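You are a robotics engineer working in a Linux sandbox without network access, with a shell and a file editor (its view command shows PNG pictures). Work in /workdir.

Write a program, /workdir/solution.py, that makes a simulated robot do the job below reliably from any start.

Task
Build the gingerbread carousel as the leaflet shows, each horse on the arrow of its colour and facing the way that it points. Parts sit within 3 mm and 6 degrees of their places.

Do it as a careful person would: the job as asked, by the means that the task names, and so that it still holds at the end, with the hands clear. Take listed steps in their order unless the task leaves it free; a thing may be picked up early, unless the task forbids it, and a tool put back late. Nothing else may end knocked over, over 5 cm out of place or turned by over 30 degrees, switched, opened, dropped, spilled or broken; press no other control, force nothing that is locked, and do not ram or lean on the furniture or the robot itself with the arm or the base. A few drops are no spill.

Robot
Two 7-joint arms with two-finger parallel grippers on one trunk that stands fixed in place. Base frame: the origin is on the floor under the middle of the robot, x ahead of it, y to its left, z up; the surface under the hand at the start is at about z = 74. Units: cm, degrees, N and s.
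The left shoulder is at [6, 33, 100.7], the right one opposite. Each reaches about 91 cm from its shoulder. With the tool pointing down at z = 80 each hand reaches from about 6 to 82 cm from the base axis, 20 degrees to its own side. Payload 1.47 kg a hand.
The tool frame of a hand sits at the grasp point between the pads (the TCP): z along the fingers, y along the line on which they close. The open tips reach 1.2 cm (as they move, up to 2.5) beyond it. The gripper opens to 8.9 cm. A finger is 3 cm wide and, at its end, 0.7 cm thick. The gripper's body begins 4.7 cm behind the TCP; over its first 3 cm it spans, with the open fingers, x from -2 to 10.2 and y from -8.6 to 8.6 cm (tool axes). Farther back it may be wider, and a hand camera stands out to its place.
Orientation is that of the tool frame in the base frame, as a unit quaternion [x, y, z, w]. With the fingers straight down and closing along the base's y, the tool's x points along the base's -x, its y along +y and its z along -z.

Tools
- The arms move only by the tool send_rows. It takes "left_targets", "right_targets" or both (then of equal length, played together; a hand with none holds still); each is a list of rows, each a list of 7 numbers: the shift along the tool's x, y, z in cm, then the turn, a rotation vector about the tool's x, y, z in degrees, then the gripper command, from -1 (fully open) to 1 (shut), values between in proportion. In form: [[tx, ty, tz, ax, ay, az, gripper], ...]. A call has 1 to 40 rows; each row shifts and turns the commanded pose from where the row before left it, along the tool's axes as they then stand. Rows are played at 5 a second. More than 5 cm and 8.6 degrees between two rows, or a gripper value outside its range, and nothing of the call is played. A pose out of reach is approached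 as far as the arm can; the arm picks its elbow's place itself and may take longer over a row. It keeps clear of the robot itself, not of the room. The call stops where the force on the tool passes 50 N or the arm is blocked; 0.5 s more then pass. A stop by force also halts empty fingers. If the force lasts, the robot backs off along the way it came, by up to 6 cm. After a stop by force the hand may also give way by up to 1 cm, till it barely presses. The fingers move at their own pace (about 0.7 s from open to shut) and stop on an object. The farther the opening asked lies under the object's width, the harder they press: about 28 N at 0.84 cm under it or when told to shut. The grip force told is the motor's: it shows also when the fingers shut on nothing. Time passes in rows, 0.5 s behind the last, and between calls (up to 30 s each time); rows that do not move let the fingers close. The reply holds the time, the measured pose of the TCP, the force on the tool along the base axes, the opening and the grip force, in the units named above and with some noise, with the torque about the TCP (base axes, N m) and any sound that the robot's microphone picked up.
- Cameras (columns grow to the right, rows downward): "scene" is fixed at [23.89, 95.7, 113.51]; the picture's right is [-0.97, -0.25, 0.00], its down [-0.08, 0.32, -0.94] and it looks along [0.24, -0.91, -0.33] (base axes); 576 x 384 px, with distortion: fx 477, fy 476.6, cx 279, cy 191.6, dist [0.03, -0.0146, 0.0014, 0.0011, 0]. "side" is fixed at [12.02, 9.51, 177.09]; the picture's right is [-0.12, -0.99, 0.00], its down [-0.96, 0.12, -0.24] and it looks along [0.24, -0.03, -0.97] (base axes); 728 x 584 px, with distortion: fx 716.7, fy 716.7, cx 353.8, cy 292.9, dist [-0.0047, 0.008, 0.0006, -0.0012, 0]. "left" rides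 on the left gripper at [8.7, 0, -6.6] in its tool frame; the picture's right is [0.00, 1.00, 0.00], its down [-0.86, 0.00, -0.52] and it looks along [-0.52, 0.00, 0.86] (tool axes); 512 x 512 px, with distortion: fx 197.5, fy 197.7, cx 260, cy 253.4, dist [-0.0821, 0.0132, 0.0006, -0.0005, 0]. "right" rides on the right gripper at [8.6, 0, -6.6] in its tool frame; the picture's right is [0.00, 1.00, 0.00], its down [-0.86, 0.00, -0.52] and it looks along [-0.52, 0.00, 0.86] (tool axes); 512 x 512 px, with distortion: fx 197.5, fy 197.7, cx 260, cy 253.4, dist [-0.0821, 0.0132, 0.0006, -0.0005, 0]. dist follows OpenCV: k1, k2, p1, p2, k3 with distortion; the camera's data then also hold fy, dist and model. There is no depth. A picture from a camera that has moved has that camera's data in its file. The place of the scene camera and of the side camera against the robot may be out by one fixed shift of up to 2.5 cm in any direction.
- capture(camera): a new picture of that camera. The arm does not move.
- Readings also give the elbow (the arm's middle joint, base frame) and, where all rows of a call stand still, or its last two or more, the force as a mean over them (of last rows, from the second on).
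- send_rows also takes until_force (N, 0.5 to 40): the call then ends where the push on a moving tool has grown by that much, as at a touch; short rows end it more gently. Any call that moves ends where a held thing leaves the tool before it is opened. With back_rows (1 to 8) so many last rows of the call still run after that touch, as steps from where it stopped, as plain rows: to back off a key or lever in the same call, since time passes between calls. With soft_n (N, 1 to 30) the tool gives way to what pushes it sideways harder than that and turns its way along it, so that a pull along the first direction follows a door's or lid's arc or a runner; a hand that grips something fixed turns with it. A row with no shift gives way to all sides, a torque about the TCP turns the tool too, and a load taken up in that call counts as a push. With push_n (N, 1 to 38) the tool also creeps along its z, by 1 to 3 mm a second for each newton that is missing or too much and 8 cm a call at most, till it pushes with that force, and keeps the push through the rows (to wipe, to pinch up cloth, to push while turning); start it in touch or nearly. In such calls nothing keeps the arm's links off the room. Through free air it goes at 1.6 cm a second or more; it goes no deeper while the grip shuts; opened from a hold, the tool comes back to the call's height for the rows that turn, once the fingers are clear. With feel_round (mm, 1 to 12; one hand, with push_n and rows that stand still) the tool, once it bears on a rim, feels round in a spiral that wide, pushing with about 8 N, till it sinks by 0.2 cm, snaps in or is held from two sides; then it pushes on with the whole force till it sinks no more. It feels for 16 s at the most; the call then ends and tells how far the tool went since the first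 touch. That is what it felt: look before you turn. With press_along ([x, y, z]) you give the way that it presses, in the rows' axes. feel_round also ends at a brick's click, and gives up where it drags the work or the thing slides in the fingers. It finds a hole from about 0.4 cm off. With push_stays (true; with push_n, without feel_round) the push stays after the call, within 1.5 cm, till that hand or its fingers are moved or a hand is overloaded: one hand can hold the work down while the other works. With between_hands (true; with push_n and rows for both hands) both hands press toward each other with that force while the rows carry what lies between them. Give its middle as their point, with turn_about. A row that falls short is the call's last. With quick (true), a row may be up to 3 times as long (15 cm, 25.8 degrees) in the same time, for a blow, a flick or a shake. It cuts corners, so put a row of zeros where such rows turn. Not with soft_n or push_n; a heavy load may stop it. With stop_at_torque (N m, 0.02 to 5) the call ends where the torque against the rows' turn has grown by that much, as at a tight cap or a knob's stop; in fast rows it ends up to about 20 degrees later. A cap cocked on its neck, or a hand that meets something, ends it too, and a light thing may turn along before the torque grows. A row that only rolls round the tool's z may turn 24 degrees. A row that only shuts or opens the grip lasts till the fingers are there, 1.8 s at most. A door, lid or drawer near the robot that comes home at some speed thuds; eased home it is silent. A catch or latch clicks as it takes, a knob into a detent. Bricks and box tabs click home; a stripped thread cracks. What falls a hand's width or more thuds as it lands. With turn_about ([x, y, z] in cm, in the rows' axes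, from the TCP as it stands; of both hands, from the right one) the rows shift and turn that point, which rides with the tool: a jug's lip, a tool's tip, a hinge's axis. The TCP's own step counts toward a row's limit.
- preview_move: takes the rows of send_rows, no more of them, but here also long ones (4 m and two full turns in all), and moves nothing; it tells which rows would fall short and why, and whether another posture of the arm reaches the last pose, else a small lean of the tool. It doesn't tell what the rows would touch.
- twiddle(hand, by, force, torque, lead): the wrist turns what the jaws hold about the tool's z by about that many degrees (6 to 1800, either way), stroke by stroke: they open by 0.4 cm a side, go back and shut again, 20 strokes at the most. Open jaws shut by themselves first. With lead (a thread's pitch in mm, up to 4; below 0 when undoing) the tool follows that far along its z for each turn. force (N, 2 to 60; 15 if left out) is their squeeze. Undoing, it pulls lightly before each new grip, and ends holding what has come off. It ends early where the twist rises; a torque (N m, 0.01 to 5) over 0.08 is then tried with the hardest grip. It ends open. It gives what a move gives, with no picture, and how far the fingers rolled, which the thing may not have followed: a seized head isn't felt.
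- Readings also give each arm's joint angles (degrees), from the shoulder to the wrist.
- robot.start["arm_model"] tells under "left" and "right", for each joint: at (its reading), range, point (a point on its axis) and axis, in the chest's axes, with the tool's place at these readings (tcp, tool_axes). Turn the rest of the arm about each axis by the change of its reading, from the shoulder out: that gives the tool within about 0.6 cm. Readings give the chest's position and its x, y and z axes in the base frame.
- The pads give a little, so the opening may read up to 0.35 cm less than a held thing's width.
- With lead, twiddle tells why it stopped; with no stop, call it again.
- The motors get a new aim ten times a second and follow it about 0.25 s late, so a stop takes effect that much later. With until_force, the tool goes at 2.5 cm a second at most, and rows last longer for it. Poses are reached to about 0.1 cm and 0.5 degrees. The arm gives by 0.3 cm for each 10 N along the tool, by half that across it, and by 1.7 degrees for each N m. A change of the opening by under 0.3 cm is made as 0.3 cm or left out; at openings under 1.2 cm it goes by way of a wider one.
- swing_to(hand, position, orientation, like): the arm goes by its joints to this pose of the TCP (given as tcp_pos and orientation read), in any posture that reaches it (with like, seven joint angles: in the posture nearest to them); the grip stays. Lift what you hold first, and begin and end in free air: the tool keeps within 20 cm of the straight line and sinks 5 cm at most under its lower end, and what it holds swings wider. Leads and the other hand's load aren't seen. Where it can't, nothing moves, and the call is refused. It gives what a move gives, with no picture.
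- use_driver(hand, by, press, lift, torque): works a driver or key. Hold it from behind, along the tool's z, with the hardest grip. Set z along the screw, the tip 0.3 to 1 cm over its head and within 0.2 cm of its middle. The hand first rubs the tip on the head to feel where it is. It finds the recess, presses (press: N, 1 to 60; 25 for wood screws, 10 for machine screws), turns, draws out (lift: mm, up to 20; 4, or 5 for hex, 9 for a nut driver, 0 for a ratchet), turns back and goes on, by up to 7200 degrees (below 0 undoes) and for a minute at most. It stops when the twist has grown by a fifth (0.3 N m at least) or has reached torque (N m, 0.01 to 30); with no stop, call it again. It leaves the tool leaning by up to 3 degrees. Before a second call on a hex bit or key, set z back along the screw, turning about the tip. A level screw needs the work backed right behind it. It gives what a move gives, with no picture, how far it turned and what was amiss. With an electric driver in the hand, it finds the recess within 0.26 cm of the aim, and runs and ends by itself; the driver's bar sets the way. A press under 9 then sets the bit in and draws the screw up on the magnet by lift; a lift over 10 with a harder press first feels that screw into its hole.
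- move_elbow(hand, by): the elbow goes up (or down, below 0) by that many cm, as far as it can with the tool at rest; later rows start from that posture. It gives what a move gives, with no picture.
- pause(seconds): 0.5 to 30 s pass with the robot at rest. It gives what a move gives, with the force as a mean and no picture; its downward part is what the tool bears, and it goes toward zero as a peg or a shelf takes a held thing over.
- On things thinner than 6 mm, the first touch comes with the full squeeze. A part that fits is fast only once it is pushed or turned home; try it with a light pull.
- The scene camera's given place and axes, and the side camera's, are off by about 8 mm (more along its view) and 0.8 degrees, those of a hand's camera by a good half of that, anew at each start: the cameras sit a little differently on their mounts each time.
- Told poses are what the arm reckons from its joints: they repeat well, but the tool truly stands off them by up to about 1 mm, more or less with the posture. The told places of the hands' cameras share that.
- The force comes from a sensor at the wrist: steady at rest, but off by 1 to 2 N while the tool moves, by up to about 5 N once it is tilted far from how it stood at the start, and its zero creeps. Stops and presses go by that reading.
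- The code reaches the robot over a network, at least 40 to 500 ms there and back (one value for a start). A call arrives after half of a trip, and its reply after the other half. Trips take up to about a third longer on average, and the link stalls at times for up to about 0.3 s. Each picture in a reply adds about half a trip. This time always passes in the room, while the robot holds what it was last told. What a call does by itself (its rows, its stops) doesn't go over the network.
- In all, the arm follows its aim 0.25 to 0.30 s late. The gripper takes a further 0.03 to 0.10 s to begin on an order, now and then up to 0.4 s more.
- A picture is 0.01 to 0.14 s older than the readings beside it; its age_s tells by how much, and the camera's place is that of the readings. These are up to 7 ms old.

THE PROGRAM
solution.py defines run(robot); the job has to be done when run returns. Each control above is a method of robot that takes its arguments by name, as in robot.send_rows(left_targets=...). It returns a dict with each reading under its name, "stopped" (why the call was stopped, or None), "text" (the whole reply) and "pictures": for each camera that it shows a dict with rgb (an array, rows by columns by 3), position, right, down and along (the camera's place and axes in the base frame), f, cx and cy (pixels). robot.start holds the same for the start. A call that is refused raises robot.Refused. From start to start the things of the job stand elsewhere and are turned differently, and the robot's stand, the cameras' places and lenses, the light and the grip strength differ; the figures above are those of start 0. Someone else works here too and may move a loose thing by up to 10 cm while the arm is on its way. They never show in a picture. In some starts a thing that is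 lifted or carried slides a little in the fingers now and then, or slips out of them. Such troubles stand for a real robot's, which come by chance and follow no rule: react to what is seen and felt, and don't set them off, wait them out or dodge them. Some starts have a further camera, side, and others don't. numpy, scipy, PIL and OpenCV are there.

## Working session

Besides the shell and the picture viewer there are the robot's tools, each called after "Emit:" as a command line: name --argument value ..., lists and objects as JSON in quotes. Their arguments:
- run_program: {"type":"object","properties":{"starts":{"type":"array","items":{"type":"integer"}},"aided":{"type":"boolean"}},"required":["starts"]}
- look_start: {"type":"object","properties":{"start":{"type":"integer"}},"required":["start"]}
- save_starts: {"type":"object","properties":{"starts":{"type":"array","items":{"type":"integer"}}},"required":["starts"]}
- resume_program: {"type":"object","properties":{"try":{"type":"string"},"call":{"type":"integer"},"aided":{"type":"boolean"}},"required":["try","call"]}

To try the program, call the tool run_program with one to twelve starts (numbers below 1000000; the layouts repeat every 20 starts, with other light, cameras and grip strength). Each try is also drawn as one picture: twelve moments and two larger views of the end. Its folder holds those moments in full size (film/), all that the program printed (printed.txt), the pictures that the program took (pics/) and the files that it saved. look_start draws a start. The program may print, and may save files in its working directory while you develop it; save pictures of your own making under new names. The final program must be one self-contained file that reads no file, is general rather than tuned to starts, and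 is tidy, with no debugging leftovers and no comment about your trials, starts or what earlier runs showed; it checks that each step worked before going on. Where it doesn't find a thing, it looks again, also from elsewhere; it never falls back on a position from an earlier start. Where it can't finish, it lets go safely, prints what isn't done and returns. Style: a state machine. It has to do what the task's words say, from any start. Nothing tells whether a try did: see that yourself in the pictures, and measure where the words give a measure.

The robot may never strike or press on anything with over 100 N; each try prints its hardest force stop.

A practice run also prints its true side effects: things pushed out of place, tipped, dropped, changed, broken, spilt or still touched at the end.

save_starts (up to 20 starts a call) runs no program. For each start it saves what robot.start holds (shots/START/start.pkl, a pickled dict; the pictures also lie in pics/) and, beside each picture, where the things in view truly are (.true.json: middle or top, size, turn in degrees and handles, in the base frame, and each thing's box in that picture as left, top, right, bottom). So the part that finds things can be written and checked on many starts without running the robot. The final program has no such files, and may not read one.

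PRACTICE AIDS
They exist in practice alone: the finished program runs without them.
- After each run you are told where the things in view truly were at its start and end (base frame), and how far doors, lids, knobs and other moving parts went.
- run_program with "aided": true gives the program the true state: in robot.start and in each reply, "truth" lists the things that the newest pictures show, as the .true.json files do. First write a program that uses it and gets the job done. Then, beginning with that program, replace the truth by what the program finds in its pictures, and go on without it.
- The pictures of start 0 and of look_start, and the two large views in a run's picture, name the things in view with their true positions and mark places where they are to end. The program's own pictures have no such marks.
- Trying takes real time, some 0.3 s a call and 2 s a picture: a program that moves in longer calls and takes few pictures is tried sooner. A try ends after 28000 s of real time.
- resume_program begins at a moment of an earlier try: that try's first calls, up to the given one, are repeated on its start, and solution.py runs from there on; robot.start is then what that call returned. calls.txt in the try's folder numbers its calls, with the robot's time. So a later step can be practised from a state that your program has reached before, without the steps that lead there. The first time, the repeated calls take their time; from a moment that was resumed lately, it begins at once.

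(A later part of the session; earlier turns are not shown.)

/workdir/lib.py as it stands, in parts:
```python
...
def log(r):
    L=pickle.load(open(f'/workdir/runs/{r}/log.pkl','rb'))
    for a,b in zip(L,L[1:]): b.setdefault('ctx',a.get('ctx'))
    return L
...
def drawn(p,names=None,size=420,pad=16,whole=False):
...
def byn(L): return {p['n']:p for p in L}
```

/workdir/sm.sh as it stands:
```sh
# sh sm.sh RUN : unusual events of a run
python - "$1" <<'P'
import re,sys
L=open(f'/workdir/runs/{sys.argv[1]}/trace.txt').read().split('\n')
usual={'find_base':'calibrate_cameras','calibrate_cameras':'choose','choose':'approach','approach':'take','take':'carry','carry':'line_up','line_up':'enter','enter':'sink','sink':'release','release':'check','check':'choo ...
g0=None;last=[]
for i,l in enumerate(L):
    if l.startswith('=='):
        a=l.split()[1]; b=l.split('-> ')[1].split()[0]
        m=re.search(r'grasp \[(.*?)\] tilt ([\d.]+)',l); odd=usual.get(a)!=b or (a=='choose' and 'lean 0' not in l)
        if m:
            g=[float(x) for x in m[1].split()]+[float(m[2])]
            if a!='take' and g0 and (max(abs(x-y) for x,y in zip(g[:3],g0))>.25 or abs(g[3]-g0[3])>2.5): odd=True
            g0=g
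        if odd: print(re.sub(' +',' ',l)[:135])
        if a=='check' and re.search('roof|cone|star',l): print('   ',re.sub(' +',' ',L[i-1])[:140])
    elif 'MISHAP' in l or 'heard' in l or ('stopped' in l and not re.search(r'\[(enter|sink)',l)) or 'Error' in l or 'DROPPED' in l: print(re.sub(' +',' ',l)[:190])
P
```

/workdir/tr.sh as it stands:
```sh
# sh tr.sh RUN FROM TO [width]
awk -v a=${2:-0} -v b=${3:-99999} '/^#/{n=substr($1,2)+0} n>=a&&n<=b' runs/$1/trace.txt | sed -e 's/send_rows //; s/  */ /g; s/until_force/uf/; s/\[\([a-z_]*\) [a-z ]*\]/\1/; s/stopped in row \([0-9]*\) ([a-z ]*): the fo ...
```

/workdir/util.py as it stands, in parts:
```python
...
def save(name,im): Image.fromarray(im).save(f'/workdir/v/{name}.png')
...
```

Emit:
run_program --starts '[102,108,109,110,111,112,113,114,115,116,117,118]'

```text
start 102: the program ran to its end; ended at 296 s after 74 calls; force stops 0; side effects: none; picture: runs/047_start102/film.png
truly, at the start (base frame, cm): gingerbread base middle [48.6, 12.7, 76.9], turned -90.0 degrees; pink gingerbread horse middle [51.8, -20.5, 79.0], turned -180.0 degrees; blue gingerbread horse middle [51.7, -4.9, 79.0], turned 0.0 degrees; green gingerbread horse middle [51.8, -25.7, 79.0], turned 0.0 degrees; yellow gingerbread horse middle [51.7, -10.1, 79.0], turned -180.0 degrees; purple gingerbread horse middle [51.8, -15.3, 79.0], turned 0.0 degrees; wafer column middle [34.1, 29.1, 80.8], turned -90.0 degrees; candy stick middle [37.2, -9.0, 82.6], turned -90.0 degrees; gumdrop middle [31.9, 23.0, 76.5], turned -90.0 degrees; candy stick middle [37.2, -13.6, 82.6], turned -90.0 degrees; gumdrop middle [31.9, 17.8, 76.5], turned -90.0 degrees; candy stick middle [37.3, -18.2, 82.6], turned -90.0 degrees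; gumdrop middle [31.9, 12.6, 76.5], turned -90.0 degrees; candy stick middle [37.3, -22.8, 82.6], turned -90.0 degrees; gumdrop middle [32.0, 7.4, 76.5], turned -90.0 degrees; candy stick middle [37.3, -27.4, 82.6], turned -90.0 degrees
truly, at the end (base frame, cm): gingerbread base middle [48.6, 12.7, 76.9], turned -90.0 degrees; pink gingerbread horse middle [51.8, -20.5, 79.0], turned -180.0 degrees; blue gingerbread horse middle [51.7, -4.9, 79.0], turned 0.0 degrees; green gingerbread horse middle [51.8, -25.7, 79.0], turned 0.0 degrees; yellow gingerbread horse middle [51.7, -10.1, 79.0], turned -180.0 degrees; purple gingerbread horse middle [51.8, -15.3, 79.0], turned 0.0 degrees; wafer column middle [34.1, 29.1, 80.8], turned -90.0 degrees; candy stick middle [37.2, -9.0, 82.6], turned -90.0 degrees; gumdrop middle [31.9, 23.0, 76.5], turned -90.0 degrees; candy stick middle [37.2, -13.6, 82.6], turned -90.0 degrees; gumdrop middle [31.9, 17.8, 76.5], turned -90.0 degrees; candy stick middle [37.3, -18.2, 82.6], turned -90.0 degrees; gumdrop middle [31.9, 12.6, 76.5], turned -90.0 degrees; candy stick middle [37.3, -22.8, 82.6], turned -90.0 degrees; gumdrop middle [32.0, 7.4, 76.5], turned -90.0 degrees; candy stick middle [37.3, -27.4, 82.6], turned -90.0 degrees
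Stopped: the stick was not found
Not done: yellow horse, purple horse, pink horse, blue horse, green horse, column, stick, stick, stick, stick, stick, roof, gumdrop, gumdrop, gumdrop, gumdrop, gumdrop, cone, star
real 847 s

start 108: the program ran to its end; ended at 1031 s after 498 calls; force stops 0; side effects: none; picture: runs/047_start108/film.png
truly, at the start (base frame, cm): gingerbread base middle [43.4, 2.8, 76.9], turned -91.0 degrees; pink gingerbread horse middle [46.0, -30.5, 79.0], turned 179.0 degrees; blue gingerbread horse middle [46.1, -14.9, 79.0], turned -1.0 degrees; green gingerbread horse middle [45.9, -35.7, 79.0], turned -1.0 degrees; yellow gingerbread horse middle [46.1, -20.1, 79.0], turned 179.0 degrees; purple gingerbread horse middle [46.0, -25.3, 79.0], turned -1.0 degrees; wafer column middle [29.1, 19.5, 80.8], turned -91.0 degrees; candy stick middle [31.6, -18.7, 82.6], turned -91.0 degrees; gumdrop middle [26.8, 13.4, 76.5], turned -91.0 degrees; candy stick middle [31.5, -23.3, 82.6], turned -91.0 degrees; gumdrop middle [26.7, 8.2, 76.5], turned -91.0 degrees; candy stick middle [31.5, -27.9, 82.6], turned -91.0 degrees; gumdrop middle [26.7, 3.0, 76.5], turned -91.0 degrees; candy stick middle [31.4, -32.5, 82.6], turned -91.0 degrees; gumdrop middle [26.6, -2.2, 76.5], turned -91.0 degrees; candy stick middle [31.4, -37.1, 82.6], turned -91.0 degrees
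truly, at the end (base frame, cm): gingerbread base middle [43.4, 2.8, 76.9], turned -91.0 degrees; pink gingerbread horse middle [37.0, 2.9, 79.8], turned -90.0 degrees; blue gingerbread horse middle [41.3, -3.3, 79.8], turned -19.0 degrees; green gingerbread horse middle [48.5, -1.0, 79.8], turned 53.0 degrees; yellow gingerbread horse middle [48.6, 6.5, 79.8], turned 125.0 degrees; purple gingerbread horse middle [41.5, 8.9, 79.8], turned -163.0 degrees; wafer column middle [43.3, 2.8, 82.2], turned -105.0 degrees; candy stick middle [45.8, 10.2, 82.6], turned -61.0 degrees; gumdrop middle [45.7, -4.7, 88.3], turned -63.0 degrees; candy stick middle [37.1, 7.4, 82.6], turned -90.0 degrees; gumdrop middle [45.9, 10.2, 88.3], turned -13.0 degrees; candy stick middle [51.2, 2.7, 82.6], turned -90.0 degrees; gumdrop middle [51.2, 2.7, 88.3], turned 59.0 degrees; candy stick middle [37.0, -1.7, 82.6], turned -73.0 degrees; gumdrop middle [37.2, 7.4, 88.3], turned -62.0 degrees; candy stick middle [45.6, -4.7, 82.6], turned -45.0 degrees
The stick has left the fingers.
The carousel is built.
real 1905 s

start 109: the program ran to its end; ended at 1043 s after 472 calls; force stops 0; side effects: none; picture: runs/047_start109/film.png
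truly, at the start (base frame, cm): gingerbread base middle [41.8, 1.8, 76.9], turned -90.0 degrees; pink gingerbread horse middle [44.9, -31.4, 79.0], turned -180.0 degrees; blue gingerbread horse middle [44.9, -15.8, 79.0], turned 0.0 degrees; green gingerbread horse middle [44.9, -36.6, 79.0], turned 0.0 degrees; yellow gingerbread horse middle [44.9, -21.0, 79.0], turned -180.0 degrees; purple gingerbread horse middle [44.9, -26.2, 79.0], turned 0.0 degrees; wafer column middle [27.3, 18.2, 80.8], turned -90.0 degrees; candy stick middle [30.4, -19.8, 82.6], turned -90.0 degrees; gumdrop middle [25.1, 12.1, 76.5], turned -90.0 degrees; candy stick middle [30.4, -24.4, 82.6], turned -90.0 degrees; gumdrop middle [25.1, 6.9, 76.5], turned -90.0 degrees; candy stick middle [30.4, -29.0, 82.6], turned -90.0 degrees; gumdrop middle [25.1, 1.7, 76.5], turned -90.0 degrees; candy stick middle [30.4, -33.6, 82.6], turned -90.0 degrees; gumdrop middle [25.2, -3.5, 76.5], turned -90.0 degrees; candy stick middle [30.4, -38.2, 82.6], turned -90.0 degrees
truly, at the end (base frame, cm): gingerbread base middle [41.8, 1.8, 76.9], turned -90.0 degrees; pink gingerbread horse middle [35.5, 1.8, 79.8], turned -90.0 degrees; blue gingerbread horse middle [39.9, -4.3, 79.8], turned -18.0 degrees; green gingerbread horse middle [47.1, -1.9, 79.8], turned 54.0 degrees; yellow gingerbread horse middle [47.0, 5.6, 79.8], turned 126.0 degrees; purple gingerbread horse middle [39.9, 7.9, 79.8], turned -161.0 degrees; wafer column middle [41.8, 1.8, 82.2], turned -121.0 degrees; candy stick middle [44.3, 9.2, 82.6], turned -90.0 degrees; gumdrop middle [44.3, -5.8, 88.3], turned -121.0 degrees; candy stick middle [35.6, 6.4, 82.6], turned -75.0 degrees; gumdrop middle [35.6, 6.3, 88.3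], turned -29.0 degrees; candy stick middle [49.7, 1.8, 82.6], turned -90.0 degrees; gumdrop middle [49.6, 1.8, 88.3], turned 60.0 degrees; candy stick middle [35.5, -2.8, 82.6], turned 0.0 degrees; gumdrop middle [44.3, 9.2, 88.3], turned -47.0 degrees; candy stick middle [44.3, -5.7, 82.6], turned -45.0 degrees
The carousel is built.
real 1898 s

start 110: the program ran to its end; ended at 960 s after 466 calls; force stops 0; side effects: none; picture: runs/047_start110/film.png
truly, at the start (base frame, cm): gingerbread base middle [47.3, 4.0, 76.9], turned -90.0 degrees; pink gingerbread horse middle [50.6, -29.2, 79.0], turned -180.0 degrees; blue gingerbread horse middle [50.4, -13.6, 79.0], turned 0.0 degrees; green gingerbread horse middle [50.6, -34.4, 79.0], turned 0.0 degrees; yellow gingerbread horse middle [50.5, -18.8, 79.0], turned -180.0 degrees; purple gingerbread horse middle [50.5, -24.0, 79.0], turned 0.0 degrees; wafer column middle [32.7, 20.4, 80.8], turned -90.0 degrees; candy stick middle [36.0, -17.7, 82.6], turned -90.0 degrees; gumdrop middle [30.5, 14.3, 76.5], turned -90.0 degrees; candy stick middle [36.0, -22.3, 82.6], turned -90.0 degrees; gumdrop middle [30.6, 9.1, 76.5], turned -90.0 degrees; candy stick middle [36.0, -26.9, 82.6], turned -90.0 degrees; gumdrop middle [30.6, 3.9, 76.5], turned -90.0 degrees; candy stick middle [36.1, -31.5, 82.6], turned -90.0 degrees; gumdrop middle [30.6, -1.3, 76.5], turned -90.0 degrees; candy stick middle [36.1, -36.1, 82.6], turned -90.0 degrees
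truly, at the end (base frame, cm): gingerbread base middle [47.3, 4.0, 76.9], turned -90.0 degrees; pink gingerbread horse middle [40.9, 4.0, 79.8], turned -89.0 degrees; blue gingerbread horse middle [45.4, -2.1, 79.8], turned -17.0 degrees; green gingerbread horse middle [52.5, 0.3, 79.8], turned 55.0 degrees; yellow gingerbread horse middle [52.4, 7.8, 79.8], turned 126.0 degrees; purple gingerbread horse middle [45.3, 10.1, 79.8], turned -161.0 degrees; wafer column middle [47.3, 4.0, 82.2], turned -89.0 degrees; candy stick middle [49.6, 11.4, 82.6], turned -60.0 degrees; gumdrop middle [49.8, -3.4, 88.3], turned -61.0 degrees; candy stick middle [41.0, 8.5, 82.6], turned -90.0 degrees; gumdrop middle [40.9, 8.5, 88.3], turned -13.0 degrees; candy stick middle [55.1, 4.1, 82.6], turned -105.0 degrees; gumdrop middle [55.1, 4.0, 88.3], turned 60.0 degrees; candy stick middle [41.0, -0.6, 82.6], turned -90.0 degrees; gumdrop middle [49.7, 11.4, 88.3], turned -47.0 degrees; candy stick middle [49.8, -3.4, 82.6], turned -60.0 degrees
The carousel is built.
real 1729 s

start 111: the program ran to its end; ended at 1095 s after 466 calls; force stops 0; side effects: none; picture: runs/047_start111/film.png
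truly, at the start (base frame, cm): gingerbread base middle [42.8, 14.6, 76.9], turned -90.0 degrees; pink gingerbread horse middle [45.6, -18.6, 79.0], turned 180.0 degrees; blue gingerbread horse middle [45.7, -3.0, 79.0], turned 0.0 degrees; green gingerbread horse middle [45.5, -23.8, 79.0], turned 0.0 degrees; yellow gingerbread horse middle [45.6, -8.2, 79.0], turned 180.0 degrees; purple gingerbread horse middle [45.6, -13.4, 79.0], turned 0.0 degrees; wafer column middle [28.4, 31.2, 80.8], turned -90.0 degrees; candy stick middle [31.2, -6.9, 82.6], turned -90.0 degrees; gumdrop middle [26.2, 25.1, 76.5], turned -90.0 degrees; candy stick middle [31.1, -11.5, 82.6], turned -90.0 degrees; gumdrop middle [26.1, 19.9, 76.5], turned -90.0 degrees; candy stick middle [31.1, -16.1, 82.6], turned -90.0 degrees; gumdrop middle [26.1, 14.7, 76.5], turned -90.0 degrees; candy stick middle [31.1, -20.7, 82.6], turned -90.0 degrees; gumdrop middle [26.1, 9.5, 76.5], turned -90.0 degrees; candy stick middle [31.0, -25.3, 82.6], turned -90.0 degrees
truly, at the end (base frame, cm): gingerbread base middle [42.8, 14.6, 76.9], turned -90.0 degrees; pink gingerbread horse middle [36.4, 14.7, 79.8], turned -90.0 degrees; blue gingerbread horse middle [40.8, 8.5, 79.8], turned -17.0 degrees; green gingerbread horse middle [48.0, 10.8, 79.8], turned 54.0 degrees; yellow gingerbread horse middle [48.0, 18.3, 79.8], turned 126.0 degrees; purple gingerbread horse middle [40.9, 20.7, 79.8], turned -162.0 degrees; wafer column middle [42.8, 14.6, 82.2], turned -119.0 degrees; candy stick middle [45.3, 22.0, 82.6], turned -46.0 degrees; gumdrop middle [36.5, 10.0, 88.3], turned -138.0 degrees; candy stick middle [36.6, 19.2, 82.6], turned -61.0 degrees; gumdrop middle [45.2, 22.0, 88.3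], turned 0.0 degrees; candy stick middle [50.6, 14.5, 82.6], turned -61.0 degrees; gumdrop middle [50.7, 14.5, 88.3], turned 60.0 degrees; candy stick middle [36.5, 10.0, 82.6], turned -76.0 degrees; gumdrop middle [36.6, 19.2, 88.3], turned -46.0 degrees; candy stick middle [45.1, 7.2, 82.6], turned -61.0 degrees
The carousel is built.
real 1831 s

start 112: the program ran to its end; ended at 1012 s after 452 calls; force stops 0; side effects: none; picture: runs/047_start112/film.png
truly, at the start (base frame, cm): gingerbread base middle [43.4, 8.0, 76.9], turned -90.0 degrees; pink gingerbread horse middle [46.5, -25.2, 79.0], turned -180.0 degrees; blue gingerbread horse middle [46.5, -9.6, 79.0], turned 0.0 degrees; green gingerbread horse middle [46.5, -30.4, 79.0], turned 0.0 degrees; yellow gingerbread horse middle [46.5, -14.8, 79.0], turned -180.0 degrees; purple gingerbread horse middle [46.5, -20.0, 79.0], turned 0.0 degrees; wafer column middle [28.9, 24.4, 80.8], turned -90.0 degrees; candy stick middle [32.0, -13.7, 82.6], turned -90.0 degrees; gumdrop middle [26.7, 18.3, 76.5], turned -90.0 degrees; candy stick middle [32.0, -18.3, 82.6], turned -90.0 degrees; gumdrop middle [26.7, 13.1, 76.5], turned -90.0 degrees; candy stick middle [32.0, -22.9, 82.6], turned -90.0 degrees; gumdrop middle [26.7, 7.9, 76.5], turned -90.0 degrees; candy stick middle [32.0, -27.5, 82.6], turned -90.0 degrees; gumdrop middle [26.7, 2.7, 76.5], turned -90.0 degrees; candy stick middle [32.0, -32.1, 82.6], turned -90.0 degrees
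truly, at the end (base frame, cm): gingerbread base middle [43.4, 8.0, 76.9], turned -90.0 degrees; pink gingerbread horse middle [37.0, 8.0, 79.8], turned -90.0 degrees; blue gingerbread horse middle [41.4, 1.9, 79.8], turned -17.0 degrees; green gingerbread horse middle [48.6, 4.3, 79.8], turned 54.0 degrees; yellow gingerbread horse middle [48.6, 11.7, 79.8], turned 127.0 degrees; purple gingerbread horse middle [41.5, 14.1, 79.8], turned -162.0 degrees; wafer column middle [43.5, 7.9, 82.2], turned -105.0 degrees; candy stick middle [45.8, 15.4, 82.6], turned -60.0 degrees; gumdrop middle [45.9, 0.6, 88.3], turned -62.0 degrees; candy stick middle [37.1, 12.5, 82.6], turned -60.0 degrees; gumdrop middle [37.1, 12.5, 88.3], turned -14.0 degrees; candy stick middle [51.2, 8.0, 82.6], turned -90.0 degrees; gumdrop middle [51.2, 8.0, 88.3], turned 60.0 degrees; candy stick middle [37.1, 3.3, 82.6], turned -91.0 degrees; gumdrop middle [45.9, 15.4, 88.3], turned -48.0 degrees; candy stick middle [45.9, 0.6, 82.6], turned -45.0 degrees
The carousel is built.
real 1850 s

start 113: the program ran to its end; ended at 1065 s after 512 calls; force stops 0; side effects: none; picture: runs/047_start113/film.png
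truly, at the start (base frame, cm): gingerbread base middle [43.1, 11.7, 76.9], turned -90.0 degrees; pink gingerbread horse middle [46.4, -21.4, 79.0], turned -180.0 degrees; blue gingerbread horse middle [46.3, -5.8, 79.0], turned 0.0 degrees; green gingerbread horse middle [46.4, -26.6, 79.0], turned 0.0 degrees; yellow gingerbread horse middle [46.3, -11.0, 79.0], turned -180.0 degrees; purple gingerbread horse middle [46.3, -16.2, 79.0], turned 0.0 degrees; wafer column middle [28.5, 28.1, 80.8], turned -90.0 degrees; candy stick middle [31.8, -10.0, 82.6], turned -90.0 degrees; gumdrop middle [26.3, 22.0, 76.5], turned -90.0 degrees; candy stick middle [31.8, -14.6, 82.6], turned -90.0 degrees; gumdrop middle [26.4, 16.8, 76.5], turned -90.0 degrees; candy stick middle [31.9, -19.2, 82.6], turned -90.0 degrees; gumdrop middle [26.4, 11.6, 76.5], turned -90.0 degrees; candy stick middle [31.9, -23.8, 82.6], turned -90.0 degrees; gumdrop middle [26.5, 6.4, 76.5], turned -90.0 degrees; candy stick middle [31.9, -28.4, 82.6], turned -90.0 degrees
truly, at the end (base frame, cm): gingerbread base middle [43.1, 11.7, 76.9], turned -90.0 degrees; pink gingerbread horse middle [36.7, 11.7, 79.8], turned -89.0 degrees; blue gingerbread horse middle [41.2, 5.6, 79.8], turned -18.0 degrees; green gingerbread horse middle [48.3, 8.0, 79.8], turned 55.0 degrees; yellow gingerbread horse middle [48.3, 15.5, 79.8], turned 126.0 degrees; purple gingerbread horse middle [41.1, 17.8, 79.8], turned -162.0 degrees; wafer column middle [43.1, 11.8, 82.2], turned -105.0 degrees; candy stick middle [45.5, 19.2, 82.6], turned -45.0 degrees; gumdrop middle [45.6, 4.3, 88.3], turned -118.0 degrees; candy stick middle [36.8, 16.3, 82.6], turned -60.0 degrees; gumdrop middle [36.8, 16.3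, 88.3], turned -14.0 degrees; candy stick middle [51.0, 11.8, 82.6], turned -60.0 degrees; gumdrop middle [51.0, 11.8, 88.3], turned 61.0 degrees; candy stick middle [36.8, 7.1, 82.6], turned -75.0 degrees; gumdrop middle [45.5, 19.3, 88.3], turned 77.0 degrees; candy stick middle [45.6, 4.4, 82.6], turned -59.0 degrees
The carousel is built.
real 1879 s

start 114: the program ran to its end; ended at 980 s after 468 calls; force stops 0; side effects: none; picture: runs/047_start114/film.png
truly, at the start (base frame, cm): gingerbread base middle [42.8, 7.7, 76.9], turned -90.0 degrees; pink gingerbread horse middle [45.6, -25.5, 79.0], turned 180.0 degrees; blue gingerbread horse middle [45.7, -9.9, 79.0], turned 0.0 degrees; green gingerbread horse middle [45.6, -30.7, 79.0], turned 0.0 degrees; yellow gingerbread horse middle [45.7, -15.1, 79.0], turned 180.0 degrees; purple gingerbread horse middle [45.7, -20.3, 79.0], turned 0.0 degrees; wafer column middle [28.3, 24.3, 80.8], turned -90.0 degrees; candy stick middle [31.2, -13.8, 82.6], turned -90.0 degrees; gumdrop middle [26.1, 18.2, 76.5], turned -90.0 degrees; candy stick middle [31.2, -18.4, 82.6], turned -90.0 degrees; gumdrop middle [26.1, 13.0, 76.5], turned -90.0 degrees; candy stick middle [31.2, -23.0, 82.6], turned -90.0 degrees; gumdrop middle [26.1, 7.8, 76.5], turned -90.0 degrees; candy stick middle [31.1, -27.6, 82.6], turned -90.0 degrees; gumdrop middle [26.1, 2.6, 76.5], turned -90.0 degrees; candy stick middle [31.1, -32.2, 82.6], turned -90.0 degrees
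truly, at the end (base frame, cm): gingerbread base middle [42.8, 7.7, 76.9], turned -90.0 degrees; pink gingerbread horse middle [36.3, 7.7, 79.8], turned -90.0 degrees; blue gingerbread horse middle [40.8, 1.7, 79.8], turned -19.0 degrees; green gingerbread horse middle [47.9, 4.0, 79.8], turned 53.0 degrees; yellow gingerbread horse middle [48.0, 11.4, 79.8], turned 126.0 degrees; purple gingerbread horse middle [40.8, 13.9, 79.8], turned -162.0 degrees; wafer column middle [42.8, 7.7, 82.2], turned -106.0 degrees; candy stick middle [45.2, 15.1, 82.6], turned -60.0 degrees; gumdrop middle [45.1, 0.3, 88.3], turned -61.0 degrees; candy stick middle [36.5, 12.3, 82.6], turned -60.0 degrees; gumdrop middle [36.6, 12.3, 88.3], turned -12.0 degrees; candy stick middle [50.6, 7.7, 82.6], turned -90.0 degrees; gumdrop middle [50.6, 7.7, 88.3], turned 59.0 degrees; candy stick middle [36.4, 3.2, 82.6], turned -90.0 degrees; gumdrop middle [45.3, 15.1, 88.3], turned -48.0 degrees; candy stick middle [45.2, 0.3, 82.6], turned -46.0 degrees
The carousel is built.
real 1729 s

start 115: the program ran to its end; ended at 992 s after 467 calls; force stops 0; side effects: none; picture: runs/047_start115/film.png
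truly, at the start (base frame, cm): gingerbread base middle [43.1, 13.9, 76.9], turned -89.0 degrees; pink gingerbread horse middle [46.7, -19.2, 79.0], turned -179.0 degrees; blue gingerbread horse middle [46.4, -3.6, 79.0], turned 1.0 degrees; green gingerbread horse middle [46.8, -24.4, 79.0], turned 1.0 degrees; yellow gingerbread horse middle [46.5, -8.8, 79.0], turned -179.0 degrees; purple gingerbread horse middle [46.6, -14.0, 79.0], turned 1.0 degrees; wafer column middle [28.3, 30.1, 80.8], turned -89.0 degrees; candy stick middle [32.0, -7.9, 82.6], turned -89.0 degrees; gumdrop middle [26.2, 24.0, 76.5], turned -89.0 degrees; candy stick middle [32.1, -12.5, 82.6], turned -89.0 degrees; gumdrop middle [26.3, 18.8, 76.5], turned -89.0 degrees; candy stick middle [32.2, -17.1, 82.6], turned -89.0 degrees; gumdrop middle [26.4, 13.6, 76.5], turned -89.0 degrees; candy stick middle [32.3, -21.7, 82.6], turned -89.0 degrees; gumdrop middle [26.5, 8.4, 76.5], turned -89.0 degrees; candy stick middle [32.4, -26.3, 82.6], turned -89.0 degrees
truly, at the end (base frame, cm): gingerbread base middle [43.4, 19.2, 76.9], turned -89.0 degrees; pink gingerbread horse middle [37.1, 19.2, 79.8], turned -89.0 degrees; blue gingerbread horse middle [41.6, 13.1, 79.8], turned -16.0 degrees; green gingerbread horse middle [48.7, 15.6, 79.8], turned 54.0 degrees; yellow gingerbread horse middle [48.6, 23.1, 79.8], turned 127.0 degrees; purple gingerbread horse middle [41.4, 25.3, 79.8], turned -161.0 degrees; wafer column middle [43.5, 19.3, 82.2], turned -103.0 degrees; candy stick middle [45.7, 26.7, 82.6], turned -43.0 degrees; gumdrop middle [37.3, 14.5, 88.3], turned -29.0 degrees; candy stick middle [37.1, 23.8, 82.6], turned -43.0 degrees; gumdrop middle [45.8, 26.7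, 88.3], turned 76.0 degrees; candy stick middle [51.3, 19.4, 82.6], turned -43.0 degrees; gumdrop middle [51.3, 19.4, 88.3], turned -44.0 degrees; candy stick middle [37.2, 14.6, 82.6], turned -74.0 degrees; gumdrop middle [37.1, 23.7, 88.3], turned -58.0 degrees; candy stick middle [46.0, 11.9, 82.6], turned -59.0 degrees
The carousel is built.
real 1762 s

start 116: the program ran to its end; ended at 894 s after 427 calls; force stops 0; side effects: none; picture: runs/047_start116/film.png
truly, at the start (base frame, cm): gingerbread base middle [42.7, 6.1, 76.9], turned -89.0 degrees; pink gingerbread horse middle [46.1, -27.1, 79.0], turned -179.0 degrees; blue gingerbread horse middle [45.9, -11.5, 79.0], turned 1.0 degrees; green gingerbread horse middle [46.2, -32.3, 79.0], turned 1.0 degrees; yellow gingerbread horse middle [46.0, -16.7, 79.0], turned -179.0 degrees; purple gingerbread horse middle [46.0, -21.9, 79.0], turned 1.0 degrees; wafer column middle [28.0, 22.4, 80.8], turned -89.0 degrees; candy stick middle [31.5, -15.6, 82.6], turned -89.0 degrees; gumdrop middle [25.9, 16.3, 76.5], turned -89.0 degrees; candy stick middle [31.5, -20.2, 82.6], turned -89.0 degrees; gumdrop middle [25.9, 11.1, 76.5], turned -89.0 degrees; candy stick middle [31.6, -24.8, 82.6], turned -89.0 degrees; gumdrop middle [26.0, 5.9, 76.5], turned -89.0 degrees; candy stick middle [31.6, -29.4, 82.6], turned -89.0 degrees; gumdrop middle [26.1, 0.7, 76.5], turned -89.0 degrees; candy stick middle [31.7, -34.0, 82.6], turned -89.0 degrees
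truly, at the end (base frame, cm): gingerbread base middle [42.7, 6.1, 76.9], turned -89.0 degrees; pink gingerbread horse middle [36.3, 6.0, 79.8], turned -89.0 degrees; blue gingerbread horse middle [40.8, 0.0, 79.8], turned -17.0 degrees; green gingerbread horse middle [47.9, 2.4, 79.8], turned 55.0 degrees; yellow gingerbread horse middle [47.8, 9.9, 79.8], turned 127.0 degrees; purple gingerbread horse middle [40.6, 12.1, 79.8], turned -161.0 degrees; wafer column middle [42.7, 6.1, 82.2], turned -88.0 degrees; candy stick middle [45.0, 13.5, 82.6], turned -59.0 degrees; gumdrop middle [25.9, 16.3, 76.5], turned -89.0 degrees; candy stick middle [36.4, 10.6, 82.6], turned -74.0 degrees; gumdrop middle [25.9, 11.1, 76.5], turned -89.0 degrees; candy stick middle [50.5, 6.2, 82.6], turned -90.0 degrees; gumdrop middle [26.0, 5.9, 76.5], turned -89.0 degrees; candy stick middle [36.5, 1.4, 82.6], turned -90.0 degrees; gumdrop middle [26.1, 0.7, 76.5], turned -89.0 degrees; candy stick middle [45.2, -1.3, 82.6], turned -44.0 degrees
Stopped: the roof would not go into its seat
Not done: roof, gumdrop, gumdrop, gumdrop, gumdrop, gumdrop, cone, star
real 1899 s

start 117: the program ran to its end; ended at 898 s after 463 calls; force stops 0; side effects: none; picture: runs/047_start117/film.png
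truly, at the start (base frame, cm): gingerbread base middle [43.5, 3.7, 76.9], turned -90.0 degrees; pink gingerbread horse middle [46.7, -29.4, 79.0], turned -180.0 degrees; blue gingerbread horse middle [46.6, -13.8, 79.0], turned 0.0 degrees; green gingerbread horse middle [46.7, -34.6, 79.0], turned 0.0 degrees; yellow gingerbread horse middle [46.6, -19.0, 79.0], turned -180.0 degrees; purple gingerbread horse middle [46.6, -24.2, 79.0], turned 0.0 degrees; wafer column middle [28.9, 20.2, 80.8], turned -90.0 degrees; candy stick middle [32.1, -17.9, 82.6], turned -90.0 degrees; gumdrop middle [26.7, 14.0, 76.5], turned -90.0 degrees; candy stick middle [32.1, -22.5, 82.6], turned -90.0 degrees; gumdrop middle [26.7, 8.8, 76.5], turned -90.0 degrees; candy stick middle [32.2, -27.1, 82.6], turned -90.0 degrees; gumdrop middle [26.8, 3.6, 76.5], turned -90.0 degrees; candy stick middle [32.2, -31.7, 82.6], turned -90.0 degrees; gumdrop middle [26.8, -1.6, 76.5], turned -90.0 degrees; candy stick middle [32.2, -36.3, 82.6], turned -90.0 degrees
truly, at the end (base frame, cm): gingerbread base middle [43.5, 3.7, 76.9], turned -90.0 degrees; pink gingerbread horse middle [37.1, 3.7, 79.8], turned -90.0 degrees; blue gingerbread horse middle [41.5, -2.4, 79.8], turned -17.0 degrees; green gingerbread horse middle [48.7, 0.0, 79.8], turned 54.0 degrees; yellow gingerbread horse middle [48.6, 7.5, 79.8], turned 126.0 degrees; purple gingerbread horse middle [41.5, 9.8, 79.8], turned -162.0 degrees; wafer column middle [43.5, 3.8, 82.2], turned -103.0 degrees; candy stick middle [45.8, 11.2, 82.6], turned -60.0 degrees; gumdrop middle [46.0, -3.7, 88.3], turned -61.0 degrees; candy stick middle [37.1, 8.3, 82.6], turned -75.0 degrees; gumdrop middle [37.1, 8.3, 88.3],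 turned -28.0 degrees; candy stick middle [51.3, 3.8, 82.6], turned -90.0 degrees; gumdrop middle [51.2, 3.8, 88.3], turned 60.0 degrees; candy stick middle [37.2, -0.9, 82.6], turned -91.0 degrees; gumdrop middle [45.9, 11.2, 88.3], turned -47.0 degrees; candy stick middle [45.9, -3.7, 82.6], turned -45.0 degrees
The carousel is built.
real 1636 s

start 118: the program ran to its end; ended at 955 s after 469 calls; force stops 0; side effects: none; picture: runs/047_start118/film.png
truly, at the start (base frame, cm): gingerbread base middle [43.2, 12.4, 76.9], turned -90.0 degrees; pink gingerbread horse middle [45.9, -20.8, 79.0], turned 180.0 degrees; blue gingerbread horse middle [46.1, -5.2, 79.0], turned 0.0 degrees; green gingerbread horse middle [45.9, -26.0, 79.0], turned 0.0 degrees; yellow gingerbread horse middle [46.0, -10.4, 79.0], turned 180.0 degrees; purple gingerbread horse middle [46.0, -15.6, 79.0], turned 0.0 degrees; wafer column middle [28.9, 29.0, 80.8], turned -90.0 degrees; candy stick middle [31.5, -9.1, 82.6], turned -90.0 degrees; gumdrop middle [26.6, 22.9, 76.5], turned -90.0 degrees; candy stick middle [31.5, -13.7, 82.6], turned -90.0 degrees; gumdrop middle [26.6, 17.7, 76.5], turned -90.0 degrees; candy stick middle [31.4, -18.3, 82.6], turned -90.0 degrees; gumdrop middle [26.5, 12.5, 76.5], turned -90.0 degrees; candy stick middle [31.4, -22.9, 82.6], turned -90.0 degrees; gumdrop middle [26.5, 7.3, 76.5], turned -90.0 degrees; candy stick middle [31.4, -27.5, 82.6], turned -90.0 degrees
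truly, at the end (base frame, cm): gingerbread base middle [43.2, 12.4, 76.9], turned -90.0 degrees; pink gingerbread horse middle [36.8, 12.4, 79.8], turned -90.0 degrees; blue gingerbread horse middle [41.2, 6.3, 79.8], turned -18.0 degrees; green gingerbread horse middle [48.4, 8.6, 79.8], turned 54.0 degrees; yellow gingerbread horse middle [48.4, 16.1, 79.8], turned 126.0 degrees; purple gingerbread horse middle [41.3, 18.5, 79.8], turned -162.0 degrees; wafer column middle [43.2, 12.3, 82.2], turned -105.0 degrees; candy stick middle [45.7, 19.8, 82.6], turned -45.0 degrees; gumdrop middle [36.9, 7.8, 88.3], turned -153.0 degrees; candy stick middle [36.9, 17.0, 82.6], turned -61.0 degrees; gumdrop middle [45.6, 19.8, 88.3], turned 1.0 degrees; candy stick middle [51.0, 12.3, 82.6], turned -61.0 degrees; gumdrop middle [51.1, 12.3, 88.3], turned 59.0 degrees; candy stick middle [36.9, 7.9, 82.6], turned -75.0 degrees; gumdrop middle [36.9, 17.0, 88.3], turned -46.0 degrees; candy stick middle [45.5, 4.9, 82.6], turned -60.0 degrees
The carousel is built.
real 1698 s
```

```bash
cd /workdir; grep -n "^== .* roof" runs/047_start116/trace.txt | sed 's/  */ /g' | cut -c1-150 | head -40; for s in 108 109 110 111 112 113 114 115 117 118; do echo "-- $s"; sh sm.sh 047_start$s | grep -v "^    " | cut -c1-130 | head -14; done
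```

```text
475:== choose stick -> approach n 278 cpu 0.1 roof left 1 289 lean 0
482:== approach roof -> take n 283 cpu 3.0 
488:== take roof -> carry n 288 cpu 0.0 grasp [-0.083 -0.004 3.25 ] tilt 0.2
491:== carry roof -> line_up n 290 cpu 0.0 
497:== line_up roof -> enter n 292 cpu 2.0 grasp [-0.02 0.05 3.189] tilt 0.4
508:== enter roof -> back_out n 300 cpu 2.2 miss [ 0.034 -0.093 0.031] grasp [-0.01 0.039 3.231] tilt 0.5
509:== back_out roof -> carry n 300 cpu 0.0 
512:== carry roof -> line_up n 302 cpu 0.0 
518:== line_up roof -> enter n 304 cpu 2.6 grasp [-0.046 0.079 3.202] tilt 0.6
526:== enter roof -> back_out n 309 cpu 2.7 miss [-0.055 -0.054 0.064] grasp [0.031 0.075 3.246] tilt 0.9
527:== back_out roof -> carry n 309 cpu 0.0 
530:== carry roof -> line_up n 311 cpu 0.0 
536:== line_up roof -> enter n 313 cpu 2.0 grasp [0.004 0.06 3.236] tilt 0.9
547:== enter roof -> back_out n 321 cpu 2.9 miss [ 0.023 -0.213 0.061] grasp [0.009 0.039 3.217] tilt 1.0
548:== back_out roof -> carry n 321 cpu 0.0 
551:== carry roof -> line_up n 323 cpu 0.0 
557:== line_up roof -> enter n 325 cpu 2.0 grasp [0.003 0.036 3.211] tilt 1.0
568:== enter roof -> back_out n 333 cpu 3.3 miss [0.128 0.087 0.056] grasp [0.016 0.01 3.198] tilt 1.1
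569:== back_out roof -> carry n 333 cpu 0.0 
572:== carry roof -> line_up n 335 cpu 0.0 
578:== line_up roof -> enter n 337 cpu 2.3 grasp [0.002 0.041 3.221] tilt 1.1
587:== enter roof -> back_out n 343 cpu 2.8 miss [-0.016 -0.115 0.038] grasp [0.016 0.026 3.214] tilt 1.2
588:== back_out roof -> carry n 343 cpu 0.0 
591:== carry roof -> line_up n 345 cpu 0.0 
597:== line_up roof -> enter n 347 cpu 2.0 grasp [0.017 0.066 3.222] tilt 1.1
605:== enter roof -> back_out n 352 cpu 2.2 miss [ 0.173 -0.124 0.058] grasp [-0.008 0.074 3.204] tilt 1.3
606:== back_out roof -> carry n 352 cpu 0.0 
609:== carry roof -> line_up n 354 cpu 0.0 
615:== line_up roof -> enter n 356 cpu 2.0 grasp [0.022 0.055 3.208] tilt 1.1
623:== enter roof -> back_out n 361 cpu 2.5 miss [0.03 0.134 0.072] grasp [-0.011 0.076 3.211] tilt 1.3
624:== back_out roof -> carry n 361 cpu 0.0 
627:== carry roof -> line_up n 363 cpu 0.0 
633:== line_up roof -> enter n 365 cpu 1.9 grasp [0.003 0.055 3.229] tilt 1.2
642:== enter roof -> back_out n 371 cpu 2.1 miss [-0.08 -0.29 0.048] grasp [0.02 0.05 3.218] tilt 1.5
643:== back_out roof -> carry n 371 cpu 0.0 
646:== carry roof -> line_up n 373 cpu 0.0 
652:== line_up roof -> enter n 375 cpu 2.5 grasp [0.004 0.014 3.216] tilt 1.2
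660:== enter roof -> back_out n 380 cpu 2.8 miss [0.153 0.016 0.04 ] grasp [-0. 0.053 3.227] tilt 1.5
661:== back_out roof -> carry n 380 cpu 0.0 
664:== carry roof -> line_up n 382 cpu 0.0 
-- 108
#248 t519.4 [carry stick] send_rows right 25 [36.06, -7.63, 96.45] e(-0.96 -5.89 -0.03) F[-0.2, -0.3, 0.6] o0.75 g0.1 stopped in r
== line_up stick -> lost n 249 cpu 2.1 grasp [ 0.033 -0.048 9.969] tilt 0.0
== lost stick -> search n 251 cpu 0.0 
== search stick -> inspect n 257 cpu 12.0 [('stick', ([-8.1, -15.1], 178)), ('stick', ([-11.5, -40.0], 0)), ('roof', ([0.5, 30.0],
== inspect stick -> choose n 268 cpu 14.5 mid [ 35.136 -12.321 81.476] axis [-0. 0. 1.] y [-0.707 -0.707 0. ]
#322 t688.2 [carry roof] send_rows left 25 [44.28, 32.76, 78.89] e(4.47 18.55 -18.31) F[0.2, 0.1, -0.8] o3.91 g2.7 stopped in row 
== check star -> search n 490 cpu 1.0 
== search star -> choose n 496 cpu 3.7 [][(array([ 0.214, -0.27 , -0.032, 0.043, -0.29 , 0.193]), array([ 0.037, -0.058, 0.068]), 
== choose star -> finish n 496 cpu 0.0 
== finish star -> None n 498 cpu 0.0 
-- 109
== approach gumdrop -> choose n 370 cpu 0.5 
== approach gumdrop -> choose n 373 cpu 1.0 
== enter cone -> back_out n 438 cpu 1.3 miss [ 0.016 0.042 -0.554] grasp [-0.05 0.004 2.559] tilt 8.6
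== back_out cone -> carry n 438 cpu 0.0 
== choose star -> finish n 470 cpu 0.0 
== finish star -> None n 472 cpu 0.1 
-- 110
== choose star -> finish n 464 cpu 0.0 
== finish star -> None n 466 cpu 0.0 
-- 111
== enter cone -> back_out n 429 cpu 1.2 miss [ 0.022 0.027 -0.633] grasp [0.001 0.036 2.454] tilt 7.2
== back_out cone -> carry n 429 cpu 0.0 
== choose star -> finish n 464 cpu 0.0 
== finish star -> None n 466 cpu 0.0 
-- 112
== check star -> search n 444 cpu 0.8 
== search star -> choose n 450 cpu 2.5 [][(array([-0.174, 0.479, 0.226, -0.052, 0.234, -0.126]), array([0.041, 0.068, 0.083]), arr
== choose star -> finish n 450 cpu 0.0 
== finish star -> None n 452 cpu 0.1 
-- 113
== enter purple horse -> back_out n 87 cpu 1.2 miss [-0.011 0.008 -0.2 ] grasp [ 0.034 -0.039 5.774] tilt 0.8
== back_out purple horse -> carry n 87 cpu 0.0 
== enter purple horse -> back_out n 96 cpu 0.7 miss [-0.115 0.107 -0.057] grasp [-0.031 -0.047 5.75 ] tilt 0.7
== back_out purple horse -> carry n 96 cpu 0.0 
== enter purple horse -> back_out n 104 cpu 1.2 miss [ 0.033 -0.028 -0.099] grasp [-0.129 0.088 5.716] tilt 0.8
== back_out purple horse -> carry n 104 cpu 0.0 
== take gumdrop -> choose n 371 cpu 0.0 
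== approach gumdrop -> choose n 374 cpu 0.4 
== choose gumdrop -> approach n 375 cpu 0.5 gumdrop right 105 270 lean 20
== choose star -> finish n 510 cpu 0.0 
== finish star -> None n 512 cpu 0.0 
-- 114
== approach roof -> choose n 287 cpu 1.6 
== approach roof -> choose n 290 cpu 3.3 
== choose star -> finish n 466 cpu 0.0 
== finish star -> None n 468 cpu 0.0 
-- 115
== enter yellow horse -> back_out n 65 cpu 1.1 miss [-0.075 0.026 -0.055] grasp [0.012 0.007 5.496] tilt 0.7
== back_out yellow horse -> carry n 65 cpu 0.0 
== line_up yellow horse -> carry n 68 cpu 3.1 grasp [0.023 0.022 5.499] tilt 0.9
== choose star -> finish n 465 cpu 0.0 
== finish star -> None n 467 cpu 0.0 
-- 117
== choose star -> finish n 461 cpu 0.0 
== finish star -> None n 463 cpu 0.1 
-- 118
== choose star -> finish n 467 cpu 0.0 
== finish star -> None n 469 cpu 0.0 
```

```bash
cd /workdir; sh tr.sh 047_start116 288 310 160; grep -h -A3 "fit roof" runs/047_start110/trace.txt | grep -E "fit (roof|base)" | head -12 | sed 's/  */ /g'; cat > x1.py <<'E'
from lib import *
L=log('047_start116'); B=byn(L)
save('a',np.hstack([drawn(B[n],whole=True,size=520) for n in(283,291,300)]))
E
python x1.py
```

```text
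#288 t579.4 take left 2 [42.91, 36.08, 78.67] e(0.08 0.01 -0.05) F[-0.4, -0.2, -1.0] o3.72 g21.6 stopped in row 2 (left hand): the held thing left the tool; the
== take roof -> carry n 288 cpu 0.0 grasp [-0.083 -0.004 3.25 ] tilt 0.2
#289 t585.0 carry left 25 [38.74, 17.35, 97.18] e(-0.03 0.03 0.03) F[-0.9, 0.0, -2.0] o3.64 g18.4 
#290 t586.0 carry left 2 {'uf': 3} [38.74, 17.38, 97.17] e(-0.03 0.06 0.02) F[-0.8, -0.1, -2.0] o3.64 g18.2 
== carry roof -> line_up n 290 cpu 0.0 
 fit roof sup 0.78 n 1459 [ 0.053 0.045 0.037 -0.121 -0.512 0.085 -0.017] rel [-3.753 11.407 15.587] yaw -72.3 tilt 0.3
 fit roof sup 0.78 n 1459 [ 0.045 0.044 -0.063 -0.122 0.487 0.084 -0.017] rel [-3.753 11.407 15.587] yaw -72.3 tilt 0.3
 fit roof sup 0.78 n 1458 [ 0.045 0.045 -0.062 -0.12 0.479 0.083 -0.016] rel [-3.753 11.408 15.585] yaw -72.3 tilt 0.3
 fit base sup 0.94 n 146 [-0.018 0.02 0.014 0.027 0.012 -0.209 -0.008] rel [-0.018 0.02 0.014] yaw -0.2 tilt 0.0
#292 t590.6 line_up left 10 [42.55, 6.09, 97.12] e(-0.13 0.05 -0.03) F[-0.8, 0.0, -1.8] o3.64 g18.8 
== line_up roof -> enter n 292 cpu 2.0 grasp [-0.02 0.05 3.189] tilt 0.4
#293 t594.4 enter left 16 {'uf': 2.5} [42.6, 6.16, 92.03] e(-0.08 0.12 -0.07) m(-0.08 0.11 0.43) F[-0.8, 0.2, -2.1] o3.64 g17.9 
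#294 t595.6 enter left 3 {'uf': 2.5} [42.63, 6.08, 91.89] e(-0.12 0.12 -0.08) m(-0.05 0.03 0.29) F[-0.5, -0.4, -2.2] o3.64 g18.4 
#295 t596.6 enter left 2 {'uf': 2.5} [42.63, 6.08, 91.89] e(-0.17 0.14 -0.08) m(-0.05 0.03 0.29) F[-0.4, -0.2, -2.0] o3.64 g18.3 
#296 t597.5 enter left 2 {'uf': 2.5} [42.75, 6.03, 91.95] e(-0.07 0.11 -0.03) m(0.07 -0.02 0.35) F[-0.8, -0.2, -2.0] o3.64 g18.0 
#297 t598.5 enter left 2 {'uf': 2.5} [42.74, 6.02, 91.88] e(-0.06 0.09 -0.05) m(0.06 -0.03 0.28) F[-0.9, -0.2, -2.3] o3.64 g18.2 
#298 t600.6 enter left 14 {'uf': 2.5} [42.69, 5.98, 91.67] e(-0.11 0.05 0.62) m(0.01 -0.07 0.07) F[-1.0, -0.1, -0.9] o3.64 g18.3 STOP7  
#299 t602.1 enter left 11 {'uf': 2.5} [42.71, 5.96, 91.67] e(-0.09 0.03 0.62) m(0.02 -0.09 0.07) F[-1.0, -0.1, 0.0] o3.64 g18.8 STOP5  
 fit roof sup 0.72 n 1466 [ 0.004 -0.01 0.042 0.015 0.162 -0.042 -0.022] rel [ 0.038 -0.096 10.044] yaw -72.0 tilt 0.2
 fit roof sup 0.72 n 1466 [ 0.004 -0.01 0.042 0.015 0.162 -0.042 -0.022] rel [ 0.038 -0.096 10.044] yaw -72.0 tilt 0.2
 fit roof sup 0.72 n 1466 [ 0.004 -0.01 0.041 0.015 0.162 -0.042 -0.022] rel [ 0.038 -0.096 10.045] yaw -72.0 tilt 0.2
== enter roof -> back_out n 300 cpu 2.2 miss [ 0.034 -0.093 0.031] grasp [-0.01 0.039 3.231] tilt 0.5
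== back_out roof -> carry n 300 cpu 0.0 
#301 t608.1 carry left 16 [38.79, 17.41, 97.07] e(0.03 -0.01 -0.06) F[-0.6, -0.1, -2.1] o3.64 g18.6 
#302 t609.1 carry left 2 {'uf': 3} [38.8, 17.38, 97.07] e(0.04 -0.04 -0.06) F[-0.7, -0.1, -2.2] o3.64 g18.7 
== carry roof -> line_up n 302 cpu 0.0 
 fit roof sup 0.76 n 1461 [-0.036 0.038 -0.029 0.033 0.028 -0.013 -0.021] rel [-3.763 11.392 15.473] yaw -72.0 tilt 0.3
 fit roof sup 0.76 n 1461 [-0.036 0.038 -0.029 0.033 0.028 -0.013 -0.021] rel [-3.763 11.392 15.473] yaw -72.0 tilt 0.3
 fit roof sup 0.76 n 1461 [-0.036 0.038 -0.029 0.034 0.026 -0.013 -0.021] rel [-3.763 11.392 15.473] yaw -72.0 tilt 0.3
 fit base sup 0.97 n 154 [-0.001 0.015 -0.015 0.029 0.028 -0.026 -0.012] rel [-0.001 0.015 -0.015] yaw -0.0 tilt 0.0
#304 t614.6 line_up left 11 [42.79, 6.09, 97.04] e(0.06 0.05 -0.09) F[-0.8, -0.3, -1.7] o3.64 g18.4 
== line_up roof -> enter n 304 cpu 2.6 grasp [-0.046 0.079 3.202] tilt 0.6
#305 t618.4 enter left 16 {'uf': 2.9} [42.74, 6.16, 91.95] e(0.10 0.04 -0.13) m(0.01 0.14 0.37) F[-0.7, -0.2, -1.8] o3.64 g18.7 
#306 t619.4 enter left 2 {'uf': 2.9} [42.64, 6.12, 91.9] e(0.09 0.04 -0.11) m(-0.08 0.09 0.32) F[-0.6, -0.5, -1.9] o3.64 g18.3 
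#307 t621.6 enter left 15 {'uf': 2.9} [42.72, 6.03, 91.68] e(0.17 -0.05 0.58) m(-0.00 -0.00 0.10) F[-0.8, 0.1, -0.1] o3.64 g18.5 STOP8  
#308 t623.0 enter left 10 {'uf': 2.9} [42.64, 6.05, 91.69] e(0.09 -0.03 0.59) m(-0.08 0.02 0.11) F[-0.6, 0.1, 0.1] o3.64 g18.2 STOP4  
 fit roof sup 0.73 n 1466 [ 0.065 -0.009 -0.055 -0.139 0.291 0.07 -0.02 ] rel [-0.045 -0.055 10.048] yaw -71.7 tilt 0.3
 fit roof sup 0.73 n 1466 [ 0.066 -0.009 0.045 -0.139 0.291 0.068 -0.02 ] rel [-0.045 -0.055 10.048] yaw -71.7 tilt 0.3
 fit roof sup 0.73 n 1466 [ 0.066 -0.009 0.044 -0.14 0.292 0.067 -0.02 ] rel [-0.045 -0.055 10.049] yaw -71.7 tilt 0.3
== enter roof -> back_out n 309 cpu 2.7 miss [-0.055 -0.054 0.064] grasp [0.031 0.075 3.246] tilt 0.9
== back_out roof -> carry n 309 cpu 0.0 
#310 t629.6 carry left 16 [38.86, 17.56, 97.12] e(0.08 0.07 -0.02) F[-0.7, -0.5, -2.1] o3.64 g18.3 
 fit roof sup 0.88 n 1723 [ 0.118 -0.081 -0.035 0. 0. 0.396 0.035] rel [ 0.575 29.981 -3.035] yaw -0.1 tilt 0.0
 fit roof sup 0.97 n 1165 [-0.002 0.015 0.037 0. 0. 0.019 0.011] rel [ 0.576 29.992 -2.998] yaw -0.1 tilt 0.0
 fit roof sup 0.86 n 1686 [ 0.036 -0.007 0.007 0. 0. -0. -0.019] rel [ 0.612 29.985 -2.991] yaw -0.1 tilt 0.0
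 fit roof sup 0.87 n 2853 [ 0.025 -0.004 -0. 0. 0. 0.01 -0.011] rel [ 0.601 29.988 -2.999] yaw -0.1 tilt 0.0
 fit roof sup 0.78 n 1723 [ 0.031 -0.003 0.038 0.105 -0.398 0.037 -0.014] rel [-12.003 -0.088 15.404] yaw -0.1 tilt 0.8
 fit roof sup 0.78 n 1723 [ 0.048 -0.003 0.038 0.105 -0.397 0.038 -0.014] rel [-12.003 -0.088 15.404] yaw -0.1 tilt 0.8
 fit roof sup 0.78 n 1723 [ 0.039 -0.003 0.037 0.104 0.601 0.038 -0.014] rel [-12.003 -0.088 15.404] yaw -0.1 tilt 0.8
 fit base sup 0.95 n 119 [-0.001 -0.011 0.001 -0.009 0.048 -0.01 -0.008] rel [-0.001 -0.011 0.001] yaw -0.0 tilt 0.0
 fit roof sup 0.78 n 1724 [ 0.024 -0.009 -0.02 -0.205 -0.005 -0.105 -0.014] rel [ 0.011 -0.006 9.413] yaw 0.1 tilt 0.2
 fit roof sup 0.78 n 1724 [ 0.024 -0.009 -0.02 -0.205 -0.005 -0.105 -0.014] rel [ 0.011 -0.006 9.413] yaw 0.1 tilt 0.2
 fit roof sup 0.78 n 1724 [ 0.024 -0.009 -0.02 -0.205 -0.005 -0.105 -0.014] rel [ 0.011 -0.006 9.413] yaw 0.1 tilt 0.2
 fit roof sup 0.87 n 1587 [-0.05 -0.087 -0.029 -0.044 0.012 0.023 -0.016] rel [-0.05 -0.087 7.971] yaw 0.0 tilt 0.0
```

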